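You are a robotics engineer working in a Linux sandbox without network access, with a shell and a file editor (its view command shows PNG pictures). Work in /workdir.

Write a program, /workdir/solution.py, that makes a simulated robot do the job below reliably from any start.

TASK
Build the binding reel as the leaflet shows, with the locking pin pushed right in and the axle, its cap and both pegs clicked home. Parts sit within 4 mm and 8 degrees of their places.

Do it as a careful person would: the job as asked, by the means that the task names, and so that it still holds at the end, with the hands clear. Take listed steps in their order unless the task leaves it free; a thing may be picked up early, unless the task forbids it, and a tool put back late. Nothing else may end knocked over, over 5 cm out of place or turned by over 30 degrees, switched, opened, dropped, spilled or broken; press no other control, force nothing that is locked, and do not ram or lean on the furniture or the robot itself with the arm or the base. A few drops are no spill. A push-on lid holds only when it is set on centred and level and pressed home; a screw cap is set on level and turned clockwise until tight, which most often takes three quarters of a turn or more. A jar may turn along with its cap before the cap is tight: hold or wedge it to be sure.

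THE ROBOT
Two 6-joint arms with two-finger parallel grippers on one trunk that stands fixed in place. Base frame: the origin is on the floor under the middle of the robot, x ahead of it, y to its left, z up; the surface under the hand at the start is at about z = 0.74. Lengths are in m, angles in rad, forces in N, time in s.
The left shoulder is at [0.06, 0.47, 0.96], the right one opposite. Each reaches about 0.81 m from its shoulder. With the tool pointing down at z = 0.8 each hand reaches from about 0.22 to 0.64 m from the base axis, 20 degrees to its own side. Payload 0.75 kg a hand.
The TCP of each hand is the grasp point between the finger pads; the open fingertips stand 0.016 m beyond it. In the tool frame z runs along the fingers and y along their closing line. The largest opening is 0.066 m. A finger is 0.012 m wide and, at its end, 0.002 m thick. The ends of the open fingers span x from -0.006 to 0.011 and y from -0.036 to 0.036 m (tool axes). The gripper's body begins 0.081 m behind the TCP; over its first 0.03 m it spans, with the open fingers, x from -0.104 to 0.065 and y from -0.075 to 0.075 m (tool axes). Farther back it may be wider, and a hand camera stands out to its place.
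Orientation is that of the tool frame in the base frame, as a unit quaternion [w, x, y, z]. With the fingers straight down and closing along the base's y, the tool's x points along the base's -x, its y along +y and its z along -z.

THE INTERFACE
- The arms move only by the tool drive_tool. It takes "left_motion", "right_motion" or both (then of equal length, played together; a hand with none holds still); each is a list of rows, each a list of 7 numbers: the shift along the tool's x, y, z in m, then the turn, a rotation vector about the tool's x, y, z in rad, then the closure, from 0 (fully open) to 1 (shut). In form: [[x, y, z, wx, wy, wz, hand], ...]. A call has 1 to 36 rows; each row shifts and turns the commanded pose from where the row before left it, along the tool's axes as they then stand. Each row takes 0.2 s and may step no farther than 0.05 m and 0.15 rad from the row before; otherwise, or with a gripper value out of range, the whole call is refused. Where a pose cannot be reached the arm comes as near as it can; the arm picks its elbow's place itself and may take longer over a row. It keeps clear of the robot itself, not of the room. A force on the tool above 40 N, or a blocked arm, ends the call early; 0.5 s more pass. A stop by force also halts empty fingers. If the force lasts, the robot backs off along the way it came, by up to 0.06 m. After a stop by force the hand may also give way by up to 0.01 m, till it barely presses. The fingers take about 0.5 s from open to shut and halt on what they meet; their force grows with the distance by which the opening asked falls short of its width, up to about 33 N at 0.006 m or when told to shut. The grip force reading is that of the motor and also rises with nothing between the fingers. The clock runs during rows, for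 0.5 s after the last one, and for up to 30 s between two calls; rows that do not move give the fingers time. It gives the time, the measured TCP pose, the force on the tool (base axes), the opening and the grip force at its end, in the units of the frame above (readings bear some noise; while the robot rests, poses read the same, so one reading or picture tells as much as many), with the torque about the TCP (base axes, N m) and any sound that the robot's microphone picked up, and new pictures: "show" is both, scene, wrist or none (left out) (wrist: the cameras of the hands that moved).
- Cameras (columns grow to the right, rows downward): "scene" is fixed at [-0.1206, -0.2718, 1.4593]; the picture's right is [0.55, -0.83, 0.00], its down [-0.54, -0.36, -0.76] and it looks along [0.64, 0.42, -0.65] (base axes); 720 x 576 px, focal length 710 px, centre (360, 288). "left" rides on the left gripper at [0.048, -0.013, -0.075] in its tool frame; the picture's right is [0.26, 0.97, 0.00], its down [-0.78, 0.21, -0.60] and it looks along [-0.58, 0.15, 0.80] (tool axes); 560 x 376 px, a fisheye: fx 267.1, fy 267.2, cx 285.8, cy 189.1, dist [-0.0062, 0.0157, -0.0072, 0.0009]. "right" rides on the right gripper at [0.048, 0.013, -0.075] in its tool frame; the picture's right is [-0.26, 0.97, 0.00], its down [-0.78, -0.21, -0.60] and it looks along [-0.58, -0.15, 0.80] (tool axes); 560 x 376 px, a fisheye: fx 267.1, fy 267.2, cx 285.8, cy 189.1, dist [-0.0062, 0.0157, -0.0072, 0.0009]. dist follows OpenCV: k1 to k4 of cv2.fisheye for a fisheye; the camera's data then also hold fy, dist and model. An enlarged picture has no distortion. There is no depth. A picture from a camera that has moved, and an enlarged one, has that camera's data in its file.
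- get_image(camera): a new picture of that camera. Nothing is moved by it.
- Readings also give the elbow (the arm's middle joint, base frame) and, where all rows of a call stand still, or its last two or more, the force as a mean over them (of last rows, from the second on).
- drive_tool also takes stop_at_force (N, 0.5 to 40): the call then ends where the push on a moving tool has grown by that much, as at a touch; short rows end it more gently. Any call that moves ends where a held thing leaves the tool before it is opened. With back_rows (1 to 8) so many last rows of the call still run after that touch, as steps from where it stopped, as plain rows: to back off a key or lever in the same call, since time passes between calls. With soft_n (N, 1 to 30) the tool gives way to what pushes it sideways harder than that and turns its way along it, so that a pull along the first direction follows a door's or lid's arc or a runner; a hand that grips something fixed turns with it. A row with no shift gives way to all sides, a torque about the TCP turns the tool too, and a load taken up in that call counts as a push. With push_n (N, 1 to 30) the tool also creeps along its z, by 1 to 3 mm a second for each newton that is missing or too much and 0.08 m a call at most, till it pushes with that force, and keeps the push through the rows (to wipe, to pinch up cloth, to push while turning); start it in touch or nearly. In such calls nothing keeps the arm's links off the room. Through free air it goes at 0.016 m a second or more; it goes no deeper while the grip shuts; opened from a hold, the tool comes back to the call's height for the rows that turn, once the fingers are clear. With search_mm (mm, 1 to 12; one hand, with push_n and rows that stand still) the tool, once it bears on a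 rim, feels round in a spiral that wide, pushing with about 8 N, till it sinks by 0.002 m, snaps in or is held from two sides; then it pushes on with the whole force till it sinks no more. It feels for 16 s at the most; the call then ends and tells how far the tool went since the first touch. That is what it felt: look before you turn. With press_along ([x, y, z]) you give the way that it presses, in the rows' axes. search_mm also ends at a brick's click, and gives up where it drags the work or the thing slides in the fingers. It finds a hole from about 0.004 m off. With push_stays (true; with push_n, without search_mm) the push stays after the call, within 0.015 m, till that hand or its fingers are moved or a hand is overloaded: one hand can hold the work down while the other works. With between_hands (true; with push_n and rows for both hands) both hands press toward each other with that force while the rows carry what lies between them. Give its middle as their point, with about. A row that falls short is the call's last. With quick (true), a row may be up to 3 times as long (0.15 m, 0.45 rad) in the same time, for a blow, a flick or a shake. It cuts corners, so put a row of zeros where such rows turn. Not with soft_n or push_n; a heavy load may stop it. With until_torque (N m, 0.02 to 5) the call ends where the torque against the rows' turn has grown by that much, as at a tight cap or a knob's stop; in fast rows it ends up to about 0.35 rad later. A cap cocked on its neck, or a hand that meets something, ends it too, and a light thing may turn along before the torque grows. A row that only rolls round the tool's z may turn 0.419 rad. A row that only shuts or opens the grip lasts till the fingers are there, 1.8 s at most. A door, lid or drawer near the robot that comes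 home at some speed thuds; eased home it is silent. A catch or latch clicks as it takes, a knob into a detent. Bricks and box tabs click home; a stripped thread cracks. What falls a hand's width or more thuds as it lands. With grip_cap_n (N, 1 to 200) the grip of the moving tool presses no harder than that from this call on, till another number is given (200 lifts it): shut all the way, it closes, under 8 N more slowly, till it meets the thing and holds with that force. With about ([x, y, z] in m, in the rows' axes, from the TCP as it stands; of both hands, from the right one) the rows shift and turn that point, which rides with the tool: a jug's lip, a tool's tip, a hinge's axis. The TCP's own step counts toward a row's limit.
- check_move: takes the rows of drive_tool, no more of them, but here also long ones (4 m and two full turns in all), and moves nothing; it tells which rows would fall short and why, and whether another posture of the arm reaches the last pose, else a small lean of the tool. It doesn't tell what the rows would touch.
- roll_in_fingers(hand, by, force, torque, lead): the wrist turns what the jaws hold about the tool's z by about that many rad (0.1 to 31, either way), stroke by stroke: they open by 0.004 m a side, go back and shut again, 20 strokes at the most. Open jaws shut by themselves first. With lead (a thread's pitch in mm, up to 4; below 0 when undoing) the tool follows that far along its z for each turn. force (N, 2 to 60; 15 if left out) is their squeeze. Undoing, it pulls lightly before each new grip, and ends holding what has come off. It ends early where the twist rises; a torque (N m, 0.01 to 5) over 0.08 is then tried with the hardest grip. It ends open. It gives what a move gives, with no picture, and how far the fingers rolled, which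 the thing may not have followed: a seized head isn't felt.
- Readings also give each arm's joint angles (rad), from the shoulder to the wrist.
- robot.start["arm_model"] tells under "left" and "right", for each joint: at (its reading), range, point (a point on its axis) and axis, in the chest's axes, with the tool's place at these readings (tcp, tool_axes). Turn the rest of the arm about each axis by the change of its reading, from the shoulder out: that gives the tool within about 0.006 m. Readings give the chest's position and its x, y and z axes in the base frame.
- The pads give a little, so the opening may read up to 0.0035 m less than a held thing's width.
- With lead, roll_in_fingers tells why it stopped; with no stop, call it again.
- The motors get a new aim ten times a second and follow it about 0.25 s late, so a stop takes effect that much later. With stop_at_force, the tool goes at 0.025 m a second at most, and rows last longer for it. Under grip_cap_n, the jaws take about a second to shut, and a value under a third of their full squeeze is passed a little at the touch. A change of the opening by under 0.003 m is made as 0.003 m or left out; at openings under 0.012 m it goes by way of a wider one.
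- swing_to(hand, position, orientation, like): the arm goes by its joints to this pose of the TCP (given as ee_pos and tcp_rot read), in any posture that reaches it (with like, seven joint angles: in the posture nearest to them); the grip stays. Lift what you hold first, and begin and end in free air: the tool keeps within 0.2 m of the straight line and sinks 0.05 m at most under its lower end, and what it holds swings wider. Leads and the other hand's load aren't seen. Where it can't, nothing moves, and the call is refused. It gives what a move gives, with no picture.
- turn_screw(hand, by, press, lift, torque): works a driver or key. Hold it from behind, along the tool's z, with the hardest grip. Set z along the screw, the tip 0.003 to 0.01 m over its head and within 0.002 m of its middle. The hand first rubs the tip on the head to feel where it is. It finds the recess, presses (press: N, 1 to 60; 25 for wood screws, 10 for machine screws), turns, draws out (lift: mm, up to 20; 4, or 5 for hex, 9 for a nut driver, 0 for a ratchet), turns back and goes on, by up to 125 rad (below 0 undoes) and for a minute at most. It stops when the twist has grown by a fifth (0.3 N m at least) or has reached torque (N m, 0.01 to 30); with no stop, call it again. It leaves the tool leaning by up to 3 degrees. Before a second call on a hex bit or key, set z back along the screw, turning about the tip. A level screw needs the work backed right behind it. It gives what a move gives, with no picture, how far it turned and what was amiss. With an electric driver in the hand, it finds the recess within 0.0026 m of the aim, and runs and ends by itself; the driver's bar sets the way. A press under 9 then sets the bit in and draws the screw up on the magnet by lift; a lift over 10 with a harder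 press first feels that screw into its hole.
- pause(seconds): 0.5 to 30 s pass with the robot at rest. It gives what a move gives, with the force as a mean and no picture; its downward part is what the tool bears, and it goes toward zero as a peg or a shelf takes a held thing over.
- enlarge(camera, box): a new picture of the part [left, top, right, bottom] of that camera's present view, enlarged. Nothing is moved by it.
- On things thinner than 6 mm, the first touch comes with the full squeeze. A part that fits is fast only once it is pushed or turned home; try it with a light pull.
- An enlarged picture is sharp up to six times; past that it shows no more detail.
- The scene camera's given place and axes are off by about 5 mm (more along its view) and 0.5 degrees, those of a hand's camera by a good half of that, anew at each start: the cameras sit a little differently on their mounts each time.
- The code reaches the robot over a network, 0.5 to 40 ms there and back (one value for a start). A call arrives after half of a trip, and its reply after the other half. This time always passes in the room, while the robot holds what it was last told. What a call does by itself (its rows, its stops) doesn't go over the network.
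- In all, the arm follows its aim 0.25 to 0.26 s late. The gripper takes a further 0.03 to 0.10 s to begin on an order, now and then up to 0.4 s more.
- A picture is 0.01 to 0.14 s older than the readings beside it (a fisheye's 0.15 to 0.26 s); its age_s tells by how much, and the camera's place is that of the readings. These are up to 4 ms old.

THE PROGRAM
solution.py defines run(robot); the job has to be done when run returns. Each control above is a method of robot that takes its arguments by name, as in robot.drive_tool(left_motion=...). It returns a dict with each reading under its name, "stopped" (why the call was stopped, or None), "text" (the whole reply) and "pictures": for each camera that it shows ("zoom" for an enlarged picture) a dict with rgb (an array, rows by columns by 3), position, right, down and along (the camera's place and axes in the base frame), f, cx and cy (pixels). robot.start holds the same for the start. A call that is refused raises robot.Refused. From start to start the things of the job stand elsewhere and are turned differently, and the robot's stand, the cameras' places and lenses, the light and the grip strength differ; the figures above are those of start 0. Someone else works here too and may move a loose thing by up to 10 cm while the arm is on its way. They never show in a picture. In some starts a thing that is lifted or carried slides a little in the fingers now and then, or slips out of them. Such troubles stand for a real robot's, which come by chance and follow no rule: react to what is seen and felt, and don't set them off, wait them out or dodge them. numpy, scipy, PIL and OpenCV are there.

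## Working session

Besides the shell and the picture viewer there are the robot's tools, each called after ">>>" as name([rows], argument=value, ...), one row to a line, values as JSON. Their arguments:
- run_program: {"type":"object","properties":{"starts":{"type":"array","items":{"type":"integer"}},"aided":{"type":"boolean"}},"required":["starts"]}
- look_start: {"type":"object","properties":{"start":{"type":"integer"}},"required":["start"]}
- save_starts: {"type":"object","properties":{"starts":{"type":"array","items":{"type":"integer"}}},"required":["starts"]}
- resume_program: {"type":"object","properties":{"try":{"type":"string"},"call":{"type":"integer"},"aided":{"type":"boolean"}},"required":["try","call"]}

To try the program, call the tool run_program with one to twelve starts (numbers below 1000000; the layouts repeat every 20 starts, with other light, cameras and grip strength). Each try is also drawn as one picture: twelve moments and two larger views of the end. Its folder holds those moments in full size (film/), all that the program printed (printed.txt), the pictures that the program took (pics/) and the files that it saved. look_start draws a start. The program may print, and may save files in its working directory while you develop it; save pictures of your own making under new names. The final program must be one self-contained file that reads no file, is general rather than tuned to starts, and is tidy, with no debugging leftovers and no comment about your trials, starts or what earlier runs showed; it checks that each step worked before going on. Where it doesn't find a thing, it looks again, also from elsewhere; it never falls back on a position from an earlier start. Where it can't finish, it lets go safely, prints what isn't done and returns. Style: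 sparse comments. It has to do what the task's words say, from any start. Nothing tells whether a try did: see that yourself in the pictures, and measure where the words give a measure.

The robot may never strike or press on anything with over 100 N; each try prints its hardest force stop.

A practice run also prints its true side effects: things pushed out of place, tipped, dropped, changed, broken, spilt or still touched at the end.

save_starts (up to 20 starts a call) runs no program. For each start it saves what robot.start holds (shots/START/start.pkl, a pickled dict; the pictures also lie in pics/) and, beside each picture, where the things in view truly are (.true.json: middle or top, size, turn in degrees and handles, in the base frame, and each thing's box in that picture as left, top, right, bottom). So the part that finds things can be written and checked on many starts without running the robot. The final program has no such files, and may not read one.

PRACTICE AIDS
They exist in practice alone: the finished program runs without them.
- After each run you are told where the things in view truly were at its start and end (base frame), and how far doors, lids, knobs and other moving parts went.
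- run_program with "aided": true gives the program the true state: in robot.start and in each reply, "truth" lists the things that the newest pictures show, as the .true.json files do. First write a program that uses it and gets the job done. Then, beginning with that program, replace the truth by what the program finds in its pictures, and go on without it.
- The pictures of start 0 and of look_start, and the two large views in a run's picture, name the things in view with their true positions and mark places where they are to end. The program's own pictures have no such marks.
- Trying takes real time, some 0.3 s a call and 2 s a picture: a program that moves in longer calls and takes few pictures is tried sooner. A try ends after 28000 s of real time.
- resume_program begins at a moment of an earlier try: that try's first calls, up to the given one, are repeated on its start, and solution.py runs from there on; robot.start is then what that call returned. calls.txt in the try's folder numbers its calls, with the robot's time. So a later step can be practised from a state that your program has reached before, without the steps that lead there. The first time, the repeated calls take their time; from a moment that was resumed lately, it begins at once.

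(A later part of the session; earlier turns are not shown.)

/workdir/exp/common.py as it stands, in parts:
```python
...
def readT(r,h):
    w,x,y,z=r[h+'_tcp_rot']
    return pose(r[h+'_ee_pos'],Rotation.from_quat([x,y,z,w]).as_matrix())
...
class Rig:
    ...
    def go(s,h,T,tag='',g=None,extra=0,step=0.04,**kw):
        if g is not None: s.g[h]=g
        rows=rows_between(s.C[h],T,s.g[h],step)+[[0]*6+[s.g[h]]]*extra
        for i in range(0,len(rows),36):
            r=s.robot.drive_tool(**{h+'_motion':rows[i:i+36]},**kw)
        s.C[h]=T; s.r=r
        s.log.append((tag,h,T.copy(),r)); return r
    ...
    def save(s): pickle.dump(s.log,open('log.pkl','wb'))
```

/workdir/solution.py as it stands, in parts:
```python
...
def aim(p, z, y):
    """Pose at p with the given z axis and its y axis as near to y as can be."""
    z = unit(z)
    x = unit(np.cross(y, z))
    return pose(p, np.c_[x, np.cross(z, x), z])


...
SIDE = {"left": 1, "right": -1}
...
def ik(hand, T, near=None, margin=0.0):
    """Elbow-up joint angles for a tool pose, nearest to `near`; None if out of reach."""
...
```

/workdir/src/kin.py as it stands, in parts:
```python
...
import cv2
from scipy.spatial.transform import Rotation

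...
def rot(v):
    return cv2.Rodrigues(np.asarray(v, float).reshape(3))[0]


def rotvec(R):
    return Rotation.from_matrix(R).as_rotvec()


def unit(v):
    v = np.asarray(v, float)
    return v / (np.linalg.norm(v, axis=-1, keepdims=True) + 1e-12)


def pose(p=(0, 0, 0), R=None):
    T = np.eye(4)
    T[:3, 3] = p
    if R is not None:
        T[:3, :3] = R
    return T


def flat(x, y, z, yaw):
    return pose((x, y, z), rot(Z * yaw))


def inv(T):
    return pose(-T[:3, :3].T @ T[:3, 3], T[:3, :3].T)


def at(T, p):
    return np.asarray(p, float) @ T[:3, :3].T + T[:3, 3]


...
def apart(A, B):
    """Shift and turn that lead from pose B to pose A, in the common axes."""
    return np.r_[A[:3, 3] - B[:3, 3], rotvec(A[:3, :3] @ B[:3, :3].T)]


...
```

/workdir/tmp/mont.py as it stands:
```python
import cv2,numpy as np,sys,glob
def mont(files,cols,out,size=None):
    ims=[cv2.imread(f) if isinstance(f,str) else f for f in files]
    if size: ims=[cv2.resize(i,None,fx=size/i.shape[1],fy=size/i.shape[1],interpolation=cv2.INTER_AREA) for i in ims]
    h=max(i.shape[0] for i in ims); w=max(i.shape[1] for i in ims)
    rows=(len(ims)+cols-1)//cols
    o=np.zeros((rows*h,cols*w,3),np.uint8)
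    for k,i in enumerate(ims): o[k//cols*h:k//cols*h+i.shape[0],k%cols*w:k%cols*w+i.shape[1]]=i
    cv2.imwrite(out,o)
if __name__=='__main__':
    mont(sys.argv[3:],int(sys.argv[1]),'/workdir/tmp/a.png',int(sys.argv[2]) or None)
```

View /workdir/tmp/a.png

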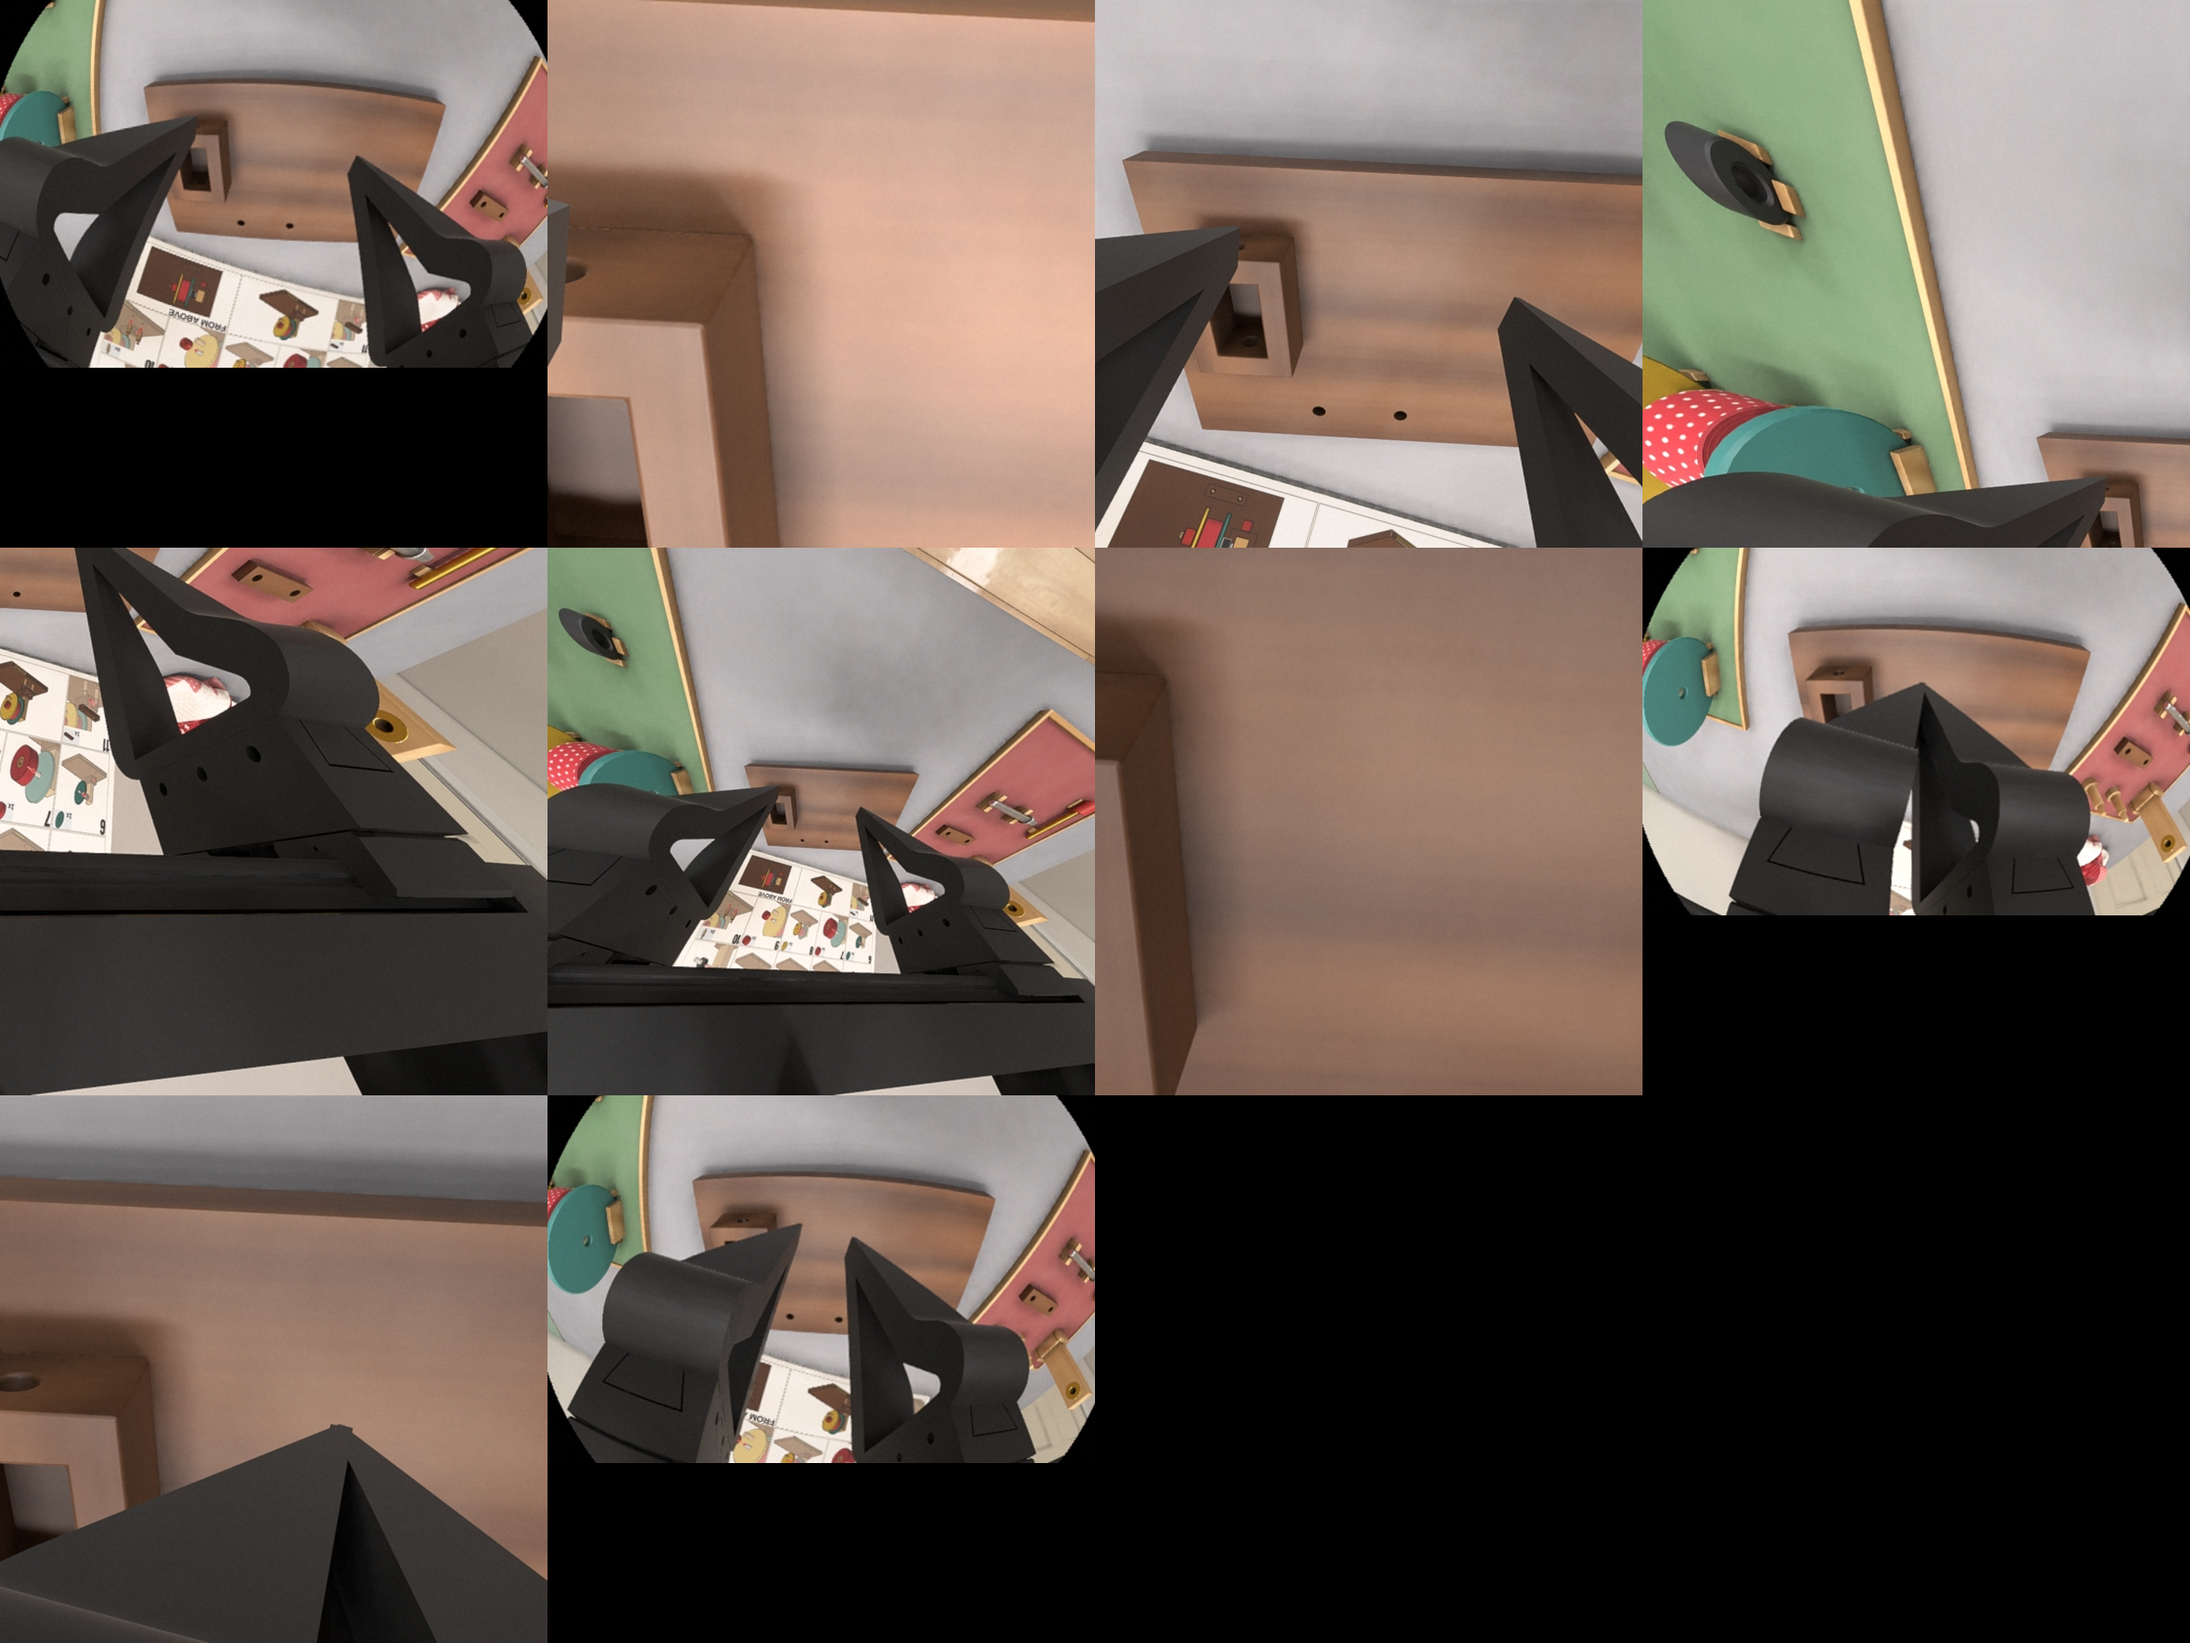

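```bash
cd /workdir
cat > src/shapes.py <<'EOF'


class Shape:
    """Convex solids that hide things, and the lines, rings and tubes that show as edges."""

    def __init__(self):
        self.solids, self.lines, self.rings, self.tubes = [], [], [], []

    def hull(self, points, colour):
        points = np.asarray(points, float)
        planes = np.unique(ConvexHull(points).equations.round(6), axis=0)
        self.solids.append((planes, colour, points))
        return self

    def path(self, points, weight=1.0, hole=False):
        points = np.asarray(points, float)
        self.lines += [(a, b, weight, hole) for a, b in zip(points[:-1], points[1:])]
        return self

    def frame(self, x, y, z, weight=1.0, hole=False):
        return self.path([(x[i], y[j], z) for i, j in ((0, 0), (1, 0), (1, 1), (0, 1), (0, 0))], weight, hole)

    def box(self, x, y, z, colour, foot=1.0, top=1.0, sides=1.0):
        self.hull([(a, b, c) for a in x for b in y for c in z], colour)
        self.frame(x, y, z[1], top).frame(x, y, z[0], foot)
        for a in x:
            for b in y:
                self.path([(a, b, z[0]), (a, b, z[1])], sides)
        return self

    def ring(self, centre, axis, radius, weight=1.0, hole=False):
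        u = unit(np.cross(axis, X if abs(axis[0]) < 0.9 else Y))
        self.rings.append((np.asarray(centre, float), u * radius, np.cross(axis, u) * radius, weight, hole))
        return self

    def bore(self, centre, axis, radius, weight=1.0):
        return self.ring(centre, axis, radius, weight, True)

    def rod(self, z, radius, colour, bevel=(0, 0), ends=(1.0, 1.0), centre=(0, 0)):
        """A cylinder along z with bevelled ends; `ends` weighs the edges at either end."""
        c = np.r_[centre, 0.0]
        profile = [(z[0], radius - bevel[0]), (z[0] + bevel[0], radius), (z[1] - bevel[1], radius),
                   (z[1], radius - bevel[1])]
        a = np.linspace(0, 2 * np.pi, 32 if radius > 0.02 else 16, endpoint=False)
        self.hull([c + (r * np.cos(t), r * np.sin(t), h) for h, r in set(profile) for t in a], colour)
        for (h, r), weight in dict(zip(profile, np.repeat(ends, 2))).items():
            self.ring(c + Z * h, Z, r, weight)
        self.tubes.append((c, profile[1][0], profile[2][0], radius))
        return self

    def corners(self):
        return np.vstack([s[2] for s in self.solids])

    def edges(self, eye, step):
        """Points on the edges as seen from `eye`: place, direction, weight, hole flag, edge number."""
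        lines = list(self.lines)
        for c, z0, z1, radius in self.tubes:
            e = (eye - c)[:2]
            d = np.hypot(*e)
            if d > 1.2 * radius:
                for k in (1, -1):
                    a = np.arctan2(e[1], e[0]) + k * np.arccos(radius / d)
                    p = c + radius * np.array([np.cos(a), np.sin(a), 0])
                    lines.append((p + Z * z0, p + Z * z1, 1.0, False))
        out = []
        for a, b, weight, hole in lines:
            n = int(np.clip(np.linalg.norm(b - a) / step, 2, 150))
            t = (np.arange(n)[:, None] + 0.75) / (n + 0.5)
            out.append(np.c_[a + t * (b - a), np.tile(np.r_[unit(b - a), weight, hole, len(out)], (n, 1))])
        for c, u, v, weight, hole in self.rings:
            n = int(np.clip(2 * np.pi * np.linalg.norm(u) / step, 12, 240))
            t = np.arange(n)[:, None] * 2 * np.pi / n
            out.append(np.c_[c + np.cos(t) * u + np.sin(t) * v, unit(np.cos(t) * v - np.sin(t) * u),
                             np.tile([weight, hole, len(out)], (n, 1))])
        out = np.vstack(out)
        out = out[out[:, 6] > 0]
        return out[:, :3], out[:, 3:6], out[:, 6], out[:, 7] > 0, out[:, 8].astype(int)

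    def first_hit(self, eye, rays):
        """Distance along each ray to the shape (inf if missed) and the colour that it meets."""
        best, colour = np.full(len(rays), np.inf), np.zeros(len(rays), int)
        for planes, c, points in self.solids:
            middle = points.mean(0)
            off = np.linalg.norm(np.cross(rays, middle - eye), axis=1)
            i = np.flatnonzero(off < np.linalg.norm(points - middle, axis=1).max())
            if not len(i):
                continue
            slope = rays[i] @ planes[:, :3].T
            t = -(planes[:, :3] @ eye + planes[:, 3]) / np.where(np.abs(slope) < 1e-9, 1e-9, slope)
            enter = np.where(slope < -1e-9, t, -np.inf).max(1)
            leave = np.where(slope > -1e-9, t, np.inf).min(1)
            hit = (enter < leave) & (leave > 0) & (enter < best[i])
            best[i[hit]], colour[i[hit]] = enter[hit], c
        return best, colour

    def clearance(self, points):
        """A lower bound on each point's distance from the shape, below 0 inside."""
        return np.min([(points @ p[:, :3].T + p[:, 3]).max(1) for p, _, _ in self.solids], axis=0)
EOF
cat > src/vision.py <<'EOF'


class Picture:
    def __init__(self, data, white=(1, 1, 1)):
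        self.rgb = np.asarray(data["rgb"], np.float32)[..., :3] / np.asarray(white, np.float32)
        self.tone = np.log(self.rgb + 25)
        self.size = np.array(self.rgb.shape[1::-1])
        self.f = np.array([data["f"], data.get("fy", data["f"])])
        self.centre = np.array([data["cx"], data["cy"]]) - 0.5
        self.dist = np.asarray(data["dist"]) if data.get("model") == "fisheye" else None
        u, _, v = np.linalg.svd(np.c_[data["right"], data["down"], data["along"]])
        self.pose = pose(data["position"], u @ v)

    def project(self, p):
        if self.dist is None:
            return p[..., :2] / np.maximum(p[..., 2:], 1e-4) * self.f + self.centre
        r = np.linalg.norm(p[..., :2], axis=-1, keepdims=True) + 1e-9
        a = np.minimum(np.arctan2(r, p[..., 2:]), 1.7)
        return p[..., :2] / r * a * np.polyval(np.r_[self.dist[::-1], 1], a * a) * self.f + self.centre

    def rays(self, px):
        m = (np.asarray(px, float) - self.centre) / self.f
        if self.dist is None:
            return unit(np.concatenate([m, np.ones_like(m[..., :1])], -1))
        r = np.linalg.norm(m, axis=-1, keepdims=True) + 1e-9
        a = r
        for _ in range(5):
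            a = r / np.polyval(np.r_[self.dist[::-1], 1], a * a)
        return np.concatenate([m / r * np.sin(a), np.cos(a)], -1)

    def shows(self, px, margin=3):
        ok = ((px > margin) & (px < self.size - 1 - margin)).all(-1)
        if self.dist is not None:
            ok &= np.linalg.norm(px - self.centre, axis=-1) < 0.5 * self.size[0] - margin
        return ok

    def sample(self, image, px):
        px = px.astype(np.float32)
        return cv2.remap(image, px[..., 0], px[..., 1], cv2.INTER_LINEAR, borderMode=cv2.BORDER_REPLICATE)


def visible_edges(pic, shape, M, others, spacing=4.0):
    """The edge points of a shape at pose M (camera frame) that neither it nor the others hide."""
    eye = inv(M)[:3, 3]
    middle = shape.corners().mean(0)
    p, d, weight, hole, edge = shape.edges(eye, spacing * max(np.linalg.norm(eye - middle), 0.05) / pic.f[0])
    c = at(M, p)
    px = pic.project(c)
    along = (pic.project(at(M, p + 1e-4 * d)) - px) / 1e-4
    depth = np.linalg.norm(c, axis=1)
    keep = (c[:, 2] > 0.01) & pic.shows(px) & (np.linalg.norm(along, axis=1) > 0.12 * pic.f[0] / depth)
    p, weight, hole, edge, c, px, along, depth = (a[keep] for a in (p, weight, hole, edge, c, px, along, depth))
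    along = unit(along)
    normal = along[:, ::-1] * (1, -1)
    n = len(p)
    rays = np.vstack([unit(c), pic.rays(px - 2.5 * normal), pic.rays(px + 2.5 * normal)])
    near, colour = shape.first_hit(eye, rays @ M[:3, :3])
    keep = near[:n] > depth - 0.0008
    for other, N in others:
        t = other.first_hit(inv(N)[:3, 3], rays @ N[:3, :3])[0].reshape(3, n)
        keep &= (t[0] > depth - 0.0008) & (t[1:] > depth - 0.004).all(0)
    colour = colour[n:].reshape(2, n).T
    colour[hole] = 0
    grad = np.stack([(normal * (pic.project(c + 1e-5 * a) - px)).sum(1) / 1e-5 for a in M[:3, :3].T], 1)
    J = np.c_[grad, np.cross(p, grad)]
    return {k: v[keep] for k, v in dict(p=p, px=px, normal=normal, along=along, J=J, weight=weight,
                                        colour=colour, edge=edge).items()}


def edge_peaks(pic, e, reach, count=6):
    """For each edge point, offsets and strengths of the likeliest picture edges across it."""
    s = np.arange(-reach - 3, reach + 4)
    line = e["px"][:, None] + s[None, :, None] * e["normal"][:, None]
    a, b, c = (pic.sample(pic.tone, line + k * e["along"][:, None]) for k in (-1.2, 0, 1.2))
    tone = (a + b + c) / 3
    across = np.linalg.norm(tone[:, 2:] - tone[:, :-2], axis=2)
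    skew = np.linalg.norm((c - a)[:, :-2] + (c - a)[:, 1:-1] + (c - a)[:, 2:], axis=2) / 3.6
    lo, g, hi = across[:, 1:-3], across[:, 2:-2], across[:, 3:-1]
    offset = s[3:-3] + 0.5 * (lo - hi) / np.minimum(lo - 2 * g + hi, -1e-6)
    strength = ((g > lo) & (g >= hi) & (g > 0.03)) * g * g / (g * g + 0.1 ** 2)
    strength = strength / (1 + (skew[:, 2:-2] / (0.45 * g + 1e-6)) ** 4) * pic.shows(line[:, 3:-3])
    rgb = np.exp(tone) - 25
    for side, part in enumerate((slice(1, -5), slice(5, -1))):
        for colour in set(e["colour"][:, side]) - {0}:
            i = e["colour"][:, side] == colour
            strength[i] *= 0.05 + 0.95 * looks_like(rgb[i, part], colour)
    best = np.argsort(-strength, axis=1)[:, :count]
    return np.take_along_axis(offset, best, 1), np.take_along_axis(strength, best, 1)


def settle(J, offset, strength, weight, prior, mean, starts, widths):
    """From each start, the pose step that best lays the model's edges on picture edges."""
    x = starts
    outer = (J[:, :, None] * J[:, None, :]).reshape(len(J), 36)
    for width in widths:
        gap = offset - (x @ J.T)[..., None]
        like = strength * np.exp(-0.5 * np.minimum((gap / np.reshape(width, (-1, 1))) ** 2, 60))
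        total = like.sum(2) + 0.12
        w = like.sum(2) / total * weight / width ** 2
        pull = (like * offset).sum(2) / total * weight / width ** 2
        H = (w @ outer).reshape(-1, 6, 6)
        x = np.linalg.solve(H + prior, (pull @ J + prior @ mean)[..., None])[..., 0]
    gain = (np.log((like.max(2) + 0.12) / 0.12) * weight).sum(1)
    return x, gain - 0.5 * np.einsum("ki,ij,kj->k", x - mean, prior, x - mean), H, like.max(2)


def step_of(M, N):
    D = inv(M) @ N
    return np.r_[D[:3, 3], rotvec(D[:3, :3])]


def stepped(M, x):
    return M @ pose(x[:3], rot(x[3:]))


def fit(pics, shape, M0, cov, others=(), tries=40):
    """Fit a shape's pose in the camera frame to the edges in pictures taken from one place.

    Returns the pose, the information that the edges give, the share of edges found, and their number.
    """
    rng = np.random.default_rng(0)
    prior, root = np.linalg.inv(cov), np.linalg.cholesky(cov)
    M = M0
    for stage in range(3):
        found = []
        for pic in pics:
            e = visible_edges(pic, shape, M, others, 5.0 if stage == 0 else 3.0)
            if len(e["p"]) < 4:
                continue
            spread = np.linalg.norm(e["J"] @ root, axis=1)
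            reach = int(np.clip(3 * np.percentile(spread, 80), 6, 70)) if stage == 0 else 10 - 3 * stage
            members = np.bincount(e["edge"])[e["edge"]]
            found.append((e["J"], *edge_peaks(pic, e, reach, 6 if stage == 0 else 3), e["weight"], spread, members))
        if sum(len(f[0]) for f in found) < 12:
            return M0, np.zeros((6, 6)), 0.0, 0
        J, offset, strength, weight, spread, members = map(np.concatenate, zip(*found))
        trust = weight / np.sqrt(members)
        mean = step_of(M, M0)
        if stage == 0:
            x = np.vstack([np.zeros(6), rng.normal(size=(tries - 1, 6)) @ root.T * 1.2])
            x, score = settle(J, offset, strength, trust, prior, mean, x,
                              [np.hypot(k * np.minimum(spread, 40), 1.3) for k in (0.4, 0.3, 0.2, 0.12, 0.06, 0.03, 0)])[:2]
            x = x[np.argsort(-score)[:1]]
            x = np.vstack([x, x + rng.normal(size=(tries // 2, 6)) @ root.T * min(0.5, 3 / np.median(spread))])
            widths = (1.6, 1.3, 1.0, 1.0, 0.8)
        else:
            x, widths = np.zeros((1, 6)), (1.3, 1.0, 0.8, 0.8) if stage == 1 else (0.8, 0.6, 0.6)
        x, score, H, like = settle(J, offset, strength, trust, prior, mean, x, widths)
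        best = np.argmax(score)
        M = stepped(M, x[best])
    return M, H[best], float(np.average(like[best] > 0.15, weights=weight)), len(J)
EOF
cat > src/colours.py <<'EOF'


def looks_like(rgb, colour):
    return np.ones(rgb.shape[:-1])
EOF
sed -i 's/^from scipy.spatial.transform import Rotation/from scipy.spatial import ConvexHull\nfrom scipy.spatial.transform import Rotation/' src/kin.py
cat > tmp/lib.py <<'EOF'
import os,json,glob,pickle,sys,time
for f in os.environ.get('MODS','kin shapes colours vision parts').split():
    if os.path.exists(f'/workdir/src/{f}.py'): exec(compile(open(f'/workdir/src/{f}.py').read(),f,'exec'))
sys.path.insert(0,'/workdir/tmp')
from mont import mont
np.set_printoptions(suppress=True,linewidth=200,precision=2)
def loadpic(png):
    d=json.load(open(png[:-4]+'.json')); d['rgb']=cv2.imread(png)[...,::-1]; return Picture(d)
def draw(pic,items,scale=1,others=(),im=None):
    if im is None: im=cv2.resize(np.clip(pic.rgb,0,255).astype(np.uint8)[...,::-1],None,fx=scale,fy=scale,interpolation=cv2.INTER_CUBIC)
    for k,(shape,M) in enumerate(items):
        e=visible_edges(pic,shape,M,[o for j,o in enumerate(items) if j!=k]+list(others),4.0)
        if not len(e['p']): continue
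        o,s=edge_peaks(pic,e,3,1)
        for p,oo,ss in zip(e['px'],o[:,0],s[:,0]):
            q=np.round((p+0.5)*scale-0.5).astype(int)
            im[max(q[1],0):q[1]+1+(scale>1),max(q[0],0):q[0]+1+(scale>1)]=(0,255,0) if abs(oo)<1 and ss>.15 else (255,0,255)
    return im
def hitz(pic,px,z,C=None):
    C=pic.pose if C is None else C
    r=pic.rays(px)@C[:3,:3].T
    return C[:3,3]+r*((z-C[2,3])/r[...,2:])
EOF
python3 -c "
exec(open('tmp/lib.py').read())
p=loadpic('runs/003_start3/pics/013_zoom.png')
B=inv(flat(.545,.229,.74,np.radians(104)))
for z in (.76,.762):
  print(at(B,hitz(p,[[322,54],[0,520],[284,195],[218,284]],z))*1000)
p=loadpic('runs/003_start3/pics/010_zoom.png')
print(at(B,hitz(p,[[102,67],[659,223],[56,243]],.762))*1000)
print(at(B,hitz(p,[[311,100],[529,160],[466,257],[243,197],[334,131],[477,170],[443,224],[300,184]],.792))*1000)
for z in (.76,.762,.764): print(at(B,hitz(p,[[241,282],[462,344]],z))*1000)
"

```

```text
[[-134.3   -92.16   20.  ]
 [ 129.54  -78.83   20.  ]
 [ -53.36  -68.92   20.  ]
 [  -0.62  -68.28   20.  ]]
[[-131.79  -90.98   22.  ]
 [ 131.28  -77.69   22.  ]
 [ -51.08  -67.8    22.  ]
 [   1.5   -67.17   22.  ]]
[[-131.99  -91.27   22.  ]
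 [-130.23   80.82   22.  ]
 [ -51.53  -67.75   22.  ]]
[[-104.47  -14.52   52.  ]
 [-104.05   49.81   52.  ]
 [ -57.39   49.55   52.  ]
 [ -56.38  -14.09   52.  ]
 [ -93.93   -3.26   52.  ]
 [ -93.94   38.61   52.  ]
 [ -67.99   38.9    52.  ]
 [ -68.08   -2.44   52.  ]]
[[-59.59 -15.35  20.  ]
 [-60.23  49.33  20.  ]]
[[-57.3  -14.4   22.  ]
 [-57.93  50.09  22.  ]]
[[-55.   -13.44  24.  ]
 [-55.64  50.86  24.  ]]
```

```bash
cd /workdir; cat >> exp/common.py <<'EOF'
def campose(d):
    u,_,v=np.linalg.svd(np.c_[d['right'],d['down'],d['along']]); return pose(d['position'],u@v)
def zoom_at(g,cam,p,rad,tag):
    d=g.robot.start['pictures'][cam]; pic=Picture(d)
    C=pic.pose if cam=='scene' else readT(g.r,cam)@inv(readT(g.robot.start,cam))@pic.pose
    c=at(inv(C),p); px=pic.project(c); h=max(rad/np.linalg.norm(c)*pic.f[0],48 if cam=='scene' else 44)
    if not pic.shows(px): print('not in view',tag); return
    w=h*(1.25 if cam=='scene' else 1)
    b=np.clip([px[0]-w,px[1]-h,px[0]+w,px[1]+h],0,np.tile(pic.size,2))
    return g.pic(cam,tag,b)
def truth(r,name,k=0):
    t=[t for t in r.get('truth',[]) if t['name']==name]
    return t[k] if len(t)>k else None
EOF
cat > exp/e3.py <<'EOF'
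def run(robot):
    g=Rig(robot)
    tr={t['name']:t for t in robot.start['truth']}
    def c(n): return np.array(tr[n]['centre'])
    def view(h,target,dist,yaw,tilt,names,lean=0):
        R=rot(Z*np.radians(yaw))@rot(-Y*np.radians(tilt))@rot(X*np.radians(lean))@aim((0,0,0),-Z,Y)[:3,:3]
        cam=np.array([0.048,-0.013*SIDE[h],-0.075]); d=unit([-0.36,0.09*SIDE[h],0.93])
        T=pose(target-R@(cam+d*dist),R)
        if ik(h,T,margin=0.005) is None or T[2,3]<0.80: print('skip',names,yaw,tilt,T[:3,3]); return
        U=g.C[h].copy(); U[2,3]=max(U[2,3],0.95); g.go(h,U); U=T.copy(); U[2,3]=max(U[2,3],.95); g.go(h,U)
        g.go(h,T,extra=3)
        g.pic(h,'wide')
        for n,rad in names:
            zoom_at(g,h,c(n),rad,n)
    g.go('right',aim((0.3,-0.35,1.05),-Z,Y))
    B=flat(*c('reel base')[:2],0.762,np.radians(tr['reel base']['yaw']))
    tr['socket']={'centre':at(B,(-.08,.02,.02))}; tr['holes']={'centre':at(B,(-.025,-.065,0))}
    bs=[('reel base',.15),('socket',.055),('holes',.045)]
    view('left',c('reel base'),.26,0,0,bs)
    view('left',c('reel base'),.24,-60,15,bs)
    view('left',c('reel base'),.24,60,0,bs)
    view('left',c('reel base'),.22,-30,35,bs)
    view('left',c('reel axle'),.2,0,0,[('reel axle',.065),('guide bar',.05)])
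    view('left',c('reel axle'),.18,70,15,[('reel axle',.065),('locking pin',.06)])
    view('left',c('locking pin'),.18,-80,10,[('locking pin',.06),('reel axle',.065)])
    view('left',c('guide peg'),.22,0,25,[('guide peg',.04),('guide bar',.05)])
    view('left',c('reel post'),.24,70,25,[('reel post',.08),('guide peg',.04)])
    view('left',c('reel post'),.24,20,25,[('reel post',.08),('guide peg',.04)])
    view('left',c('plain disc'),.26,-70,30,[('plain disc',.07),('spacer',.025),('axle cap',.025)])
    g.go('left',aim((0.3,0.35,1.05),-Z,Y))
    view('right',c('axle cap'),.19,0,0,[('axle cap',.025),('spacer',.025)])
    view('right',c('axle cap'),.18,70,30,[('axle cap',.025),('spacer',.025),('binding roll',.05)])
    view('right',c('crank disc'),.24,70,30,[('crank disc',.07)])
    view('right',c('binding roll'),.24,0,15,[('crank disc',.07),('binding roll',.05),('plain disc',.07)])
    view('right',c('binding roll'),.24,35,25,[('crank disc',.07),('binding roll',.05),('plain disc',.07)])
    g.save()
EOF
cat src/{kin,shapes,colours,vision}.py exp/common.py exp/e3.py > solution.py
```

```text
(no output)
```

>>> run_program(starts=[0], aided=true)

```text
start 0: the program ran to its end; ended at 87 s after 104 calls; force stops 0; side effects: none; picture: runs/006_start0/film.png
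truly, at the start (base frame, m): reel base middle [0.465, 0.23, 0.766], turned -24.0 degrees; reel post middle [0.579, 0.61, 0.808], turned -96.0 degrees; locking pin middle [0.432, 0.616, 0.757], turned -90.0 degrees; spacer middle [0.421, -0.079, 0.761], turned -161.0 degrees; plain disc middle [0.565, -0.047, 0.803], turned -164.0 degrees; binding roll middle [0.567, -0.114, 0.786], turned -161.0 degrees; crank disc middle [0.569, -0.195, 0.803], turned 92.0 degrees; guide bar middle [0.524, 0.49, 0.754], turned -90.0 degrees; reel axle middle [0.449, 0.513, 0.765], turned -91.0 degrees; axle cap middle [0.423, -0.161, 0.762], turned 95.0 degrees; guide peg middle [0.594, 0.52, 0.776], turned -90.0 degrees; guide peg middle [0.594, 0.46, 0.776], turned -90.0 degrees; green parts tray middle [0.492, -0.13, 0.755], turned -89.0 degrees
truly, at the end (base frame, m): reel base middle [0.465, 0.23, 0.766], turned -24.0 degrees; reel post middle [0.579, 0.61, 0.808], turned -96.0 degrees; locking pin middle [0.432, 0.616, 0.757], turned -90.0 degrees; spacer middle [0.421, -0.079, 0.761], turned -161.0 degrees; plain disc middle [0.565, -0.047, 0.803], turned -164.0 degrees; binding roll middle [0.567, -0.114, 0.786], turned -161.0 degrees; crank disc middle [0.569, -0.195, 0.803], turned 92.0 degrees; guide bar middle [0.524, 0.49, 0.754], turned -90.0 degrees; reel axle middle [0.449, 0.513, 0.765], turned -91.0 degrees; axle cap middle [0.423, -0.161, 0.762], turned 95.0 degrees; guide peg middle [0.594, 0.52, 0.776], turned -90.0 degrees; guide peg middle [0.594, 0.46, 0.776], turned -90.0 degrees; green parts tray middle [0.492, -0.13, 0.755], turned -89.0 degrees; red parts tray middle [0.494, 0.541, 0.754], turned -90.0 degrees
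not in view guide peg
```

```bash
cd /workdir; python3 -c "
exec(open('tmp/lib.py').read())
L=pickle.load(open('runs/006_start0/log.pkl','rb'))
ims=[]
for i,(tag,h,r0,r) in enumerate(L):
    if 'zoom' in r.get('pictures',{}):
        im=r['pictures']['zoom']['rgb'][...,::-1].copy(); cv2.putText(im,f'{i} {tag}',(5,40),0,1.3,(255,0,0),3); ims.append(im)
print(len(ims))
mont(ims,8,'tmp/a.png',200)
"
```

```text
38
```

View /workdir/tmp/a.png

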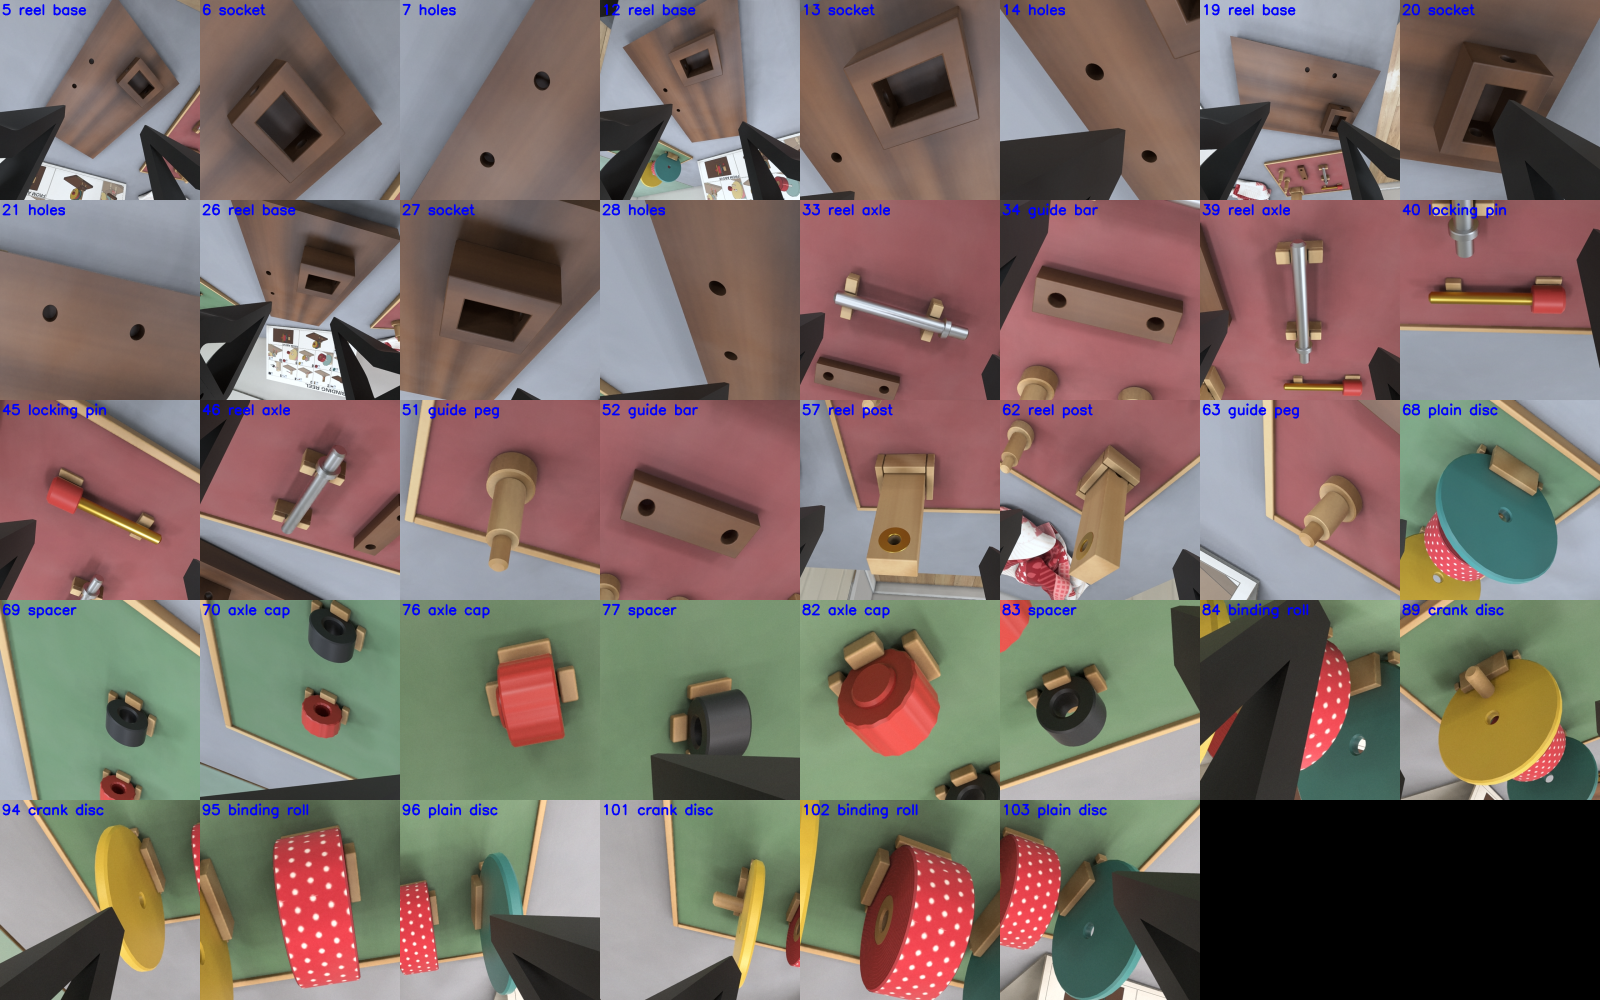

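```bash
cd /workdir; cat >> src/vision.py <<'EOF'


def adjoint(T):
    R, p = T[:3, :3], T[:3, 3]
    return np.block([[R, np.cross(p, R.T).T], [np.zeros((3, 3)), R]])


def doubt(shift, turn):
    """A pose's covariance from spreads in mm and degrees, one value or one for each axis."""
    return np.diag(np.r_[np.broadcast_to(shift, 3) / 1000, np.radians(np.broadcast_to(turn, 3))] ** 2)


def carried(cov, T):
    A = adjoint(T)
    return A @ cov @ A.T
EOF
cat > tmp/models.py <<'EOF'
WOOD,DARK,TEAL,YELLOW,RED,BLACK,STEEL,BRASS=range(1,9)
def mm(d): return type('P',(),{k:v/1000 for k,v in d.items()})
def m_base(p):
    s=Shape().box((-.13,.13),(-p.w,p.w),(0,p.h),DARK,foot=0.3)
    s.box((p.sx-p.ox,p.sx+p.ox),(p.sy-p.oy,p.sy+p.oy),(p.h,p.top),DARK,foot=.3)
    s.frame((p.sx-p.ix,p.sx+p.ix),(p.sy-p.iy,p.sy+p.iy),p.top,hole=True)
    s.bore((p.h1,p.hy,p.h),Z,p.hr).bore((p.h2,p.hy,p.h),Z,p.hr)
    s.bore((p.sx,p.sy-p.oy,p.pz),Y,p.pr).bore((p.sx,p.sy+p.oy,p.pz),Y,p.pr)
    return s
def m_post(p):
    s=Shape().box((-p.t,p.t),(-p.w,p.w),(0,.12),WOOD,foot=0)
    s.bore((p.t+p.out,0,p.az),X,p.br).bore((p.t+p.out,0,p.az),X,p.ar)
    return s
def m_axle(p):
    return Shape().rod((0,.104),p.r,STEEL,(p.b0,p.b1)).rod((p.c0,p.c1),p.cr,STEEL)
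def m_pin(p):
    return Shape().rod((0,p.l),p.r,BRASS,(p.b0,0),(1,0)).rod((p.l,.086),p.hr,RED,(0,p.b1))
def m_spacer(p):
    return Shape().rod((-p.h,p.h),.013,BLACK,(p.b,p.b)).bore(Z*p.h,Z,p.hr).bore(-Z*p.h,Z,p.hr)
def m_disc(p):
    return Shape().rod((-p.h,p.h),.0548,TEAL,(p.b,p.b)).bore(Z*p.h,Z,p.hr).bore(-Z*p.h,Z,p.hr).bore(Z*(p.h-p.d),Z,p.ir).bore(-Z*(p.h-p.d),Z,p.ir)
def m_roll(p):
    return Shape().rod((-p.h,p.h),.0378,RED).bore(Z*p.h,Z,p.hr).bore(-Z*p.h,Z,p.hr).bore(Z*p.h,Z,p.cr).bore(-Z*p.h,Z,p.cr)
def m_cap(p):
    return Shape().rod((0,p.l),.0136,RED,(p.b,p.b)).rod((p.l,p.l2),p.r2,RED,(0,p.b2)).bore(Z*0,Z,p.hr)
def m_peg(p):
    return Shape().rod((p.z0,p.z1),.007,WOOD,(0,0),(0,1)).rod((p.z1,.056),p.r,WOOD,(0,p.b),(.3,1))
def m_bar(p):
    return Shape().box((-.038,.038),(-p.w,p.w),(0,p.h),DARK,foot=.3).bore((p.x,0,p.h),Z,p.hr).bore((-p.x,0,p.h),Z,p.hr)
MOD=dict(base=(m_base,dict(w=85,h=22,sx=-80,sy=20,ox=23.5,oy=31.5,ix=12.7,iy=20.7,top=52,h1=-51,h2=1,hy=-65,hr=4.3,pz=38,pr=5)),
 post=(m_post,dict(t=12,w=20,out=0,az=100,br=12,ar=6)),
 axle=(m_axle,dict(r=5,b0=1.2,b1=1.2,c0=18,c1=22,cr=8)),
 pin=(m_pin,dict(l=68,r=4,b0=1,hr=9,b1=1.5)),
 spacer=(m_spacer,dict(h=8,b=.8,hr=6.5)),
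 disc=(m_disc,dict(h=4,b=1.5,hr=7,d=1,ir=5.7)),
 roll=(m_roll,dict(h=16,hr=6.5,cr=13)),
 cap=(m_cap,dict(l=18,l2=20,b=1,r2=8,b2=.7,hr=6)),
 peg=(m_peg,dict(z0=12,z1=44,r=4,b=1)),
 bar=(m_bar,dict(w=11,h=12,x=26,hr=4.7)))
def model(n,d=None): return MOD[n][0](mm(d or MOD[n][1]))
EOF
cat > tmp/f1.py <<'EOF'
exec(open('tmp/lib.py').read()); exec(open('tmp/models.py').read()); exec(open('exp/common.py').read())
L=pickle.load(open('runs/006_start0/log.pkl','rb'))
B=flat(.465,.230,.74,np.radians(-24)); sh=model('base'); ims=[]
out=[]
for i in (5,12,19,26):
    pics=[Picture(L[i+k][3]['pictures']['zoom']) for k in range(3)]
    C=pics[0].pose; T=readT(L[i][2],'left'); W=T@pose((0,0,-.12))
    M0=inv(C)@B; cov=carried(doubt(8,3),inv(B)@W)
    t=time.time()
    M,H,q,n=fit(pics[:1],sh,M0,cov,tries=200)
    M,H,q2,n=fit(pics,sh,M,doubt(1,.5))
    Ct=B@inv(M); Tt=Ct@inv(C)@T
    d=apart(Tt,T); qq=ik('left',T)
    print(round(time.time()-t,2),q,q2,n,d[:3]*1000,np.degrees(d[3:]),np.degrees(ik('left',Tt,qq)-qq),qq)
    ims+=[draw(p,[(sh,M)]) for p in pics[:2]]
    out.append(([i,i+1,i+2],M))
pickle.dump(out,open('tmp/base_views.pkl','wb'))
mont(ims[:6],3,'tmp/a.png')
EOF
python3 tmp/f1.py
```

```text
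1.12 0.7918117023039948 0.7451205510907004 1444 [-2.7  -6.94 -1.6 ] [ 2.06 -0.35  1.79] [ 1.78  1.05 -1.27 -1.94  1.2   4.13] [0.61 0.32 1.55 0.   1.27 0.61]
0.34 0.8169563098911807 0.711633418921588 1640 [-5.47 -3.31  1.59] [1.16 0.39 1.77] [ 1.51 -0.58  0.22 -2.24  0.49  4.65] [ 0.38  0.15  1.95  0.22  0.84 -0.79]
0.45 0.6811200000000001 0.5072929689825564 1945 [ 2.56 -3.81 -2.11] [1.88 0.26 1.83] [ 0.75  1.9  -2.74 -1.4   2.2   2.93] [ 0.62  0.48  1.37 -0.    1.29  1.67]
0.32 0.8107803700724054 0.7260440503432494 1495 [-3.86 -3.72 -1.2 ] [0.33 0.36 1.86] [  2.04   0.12  -0.08 -22.42   1.78  25.47] [ 0.57  0.04  2.43 -0.38  0.06  0.41]
```

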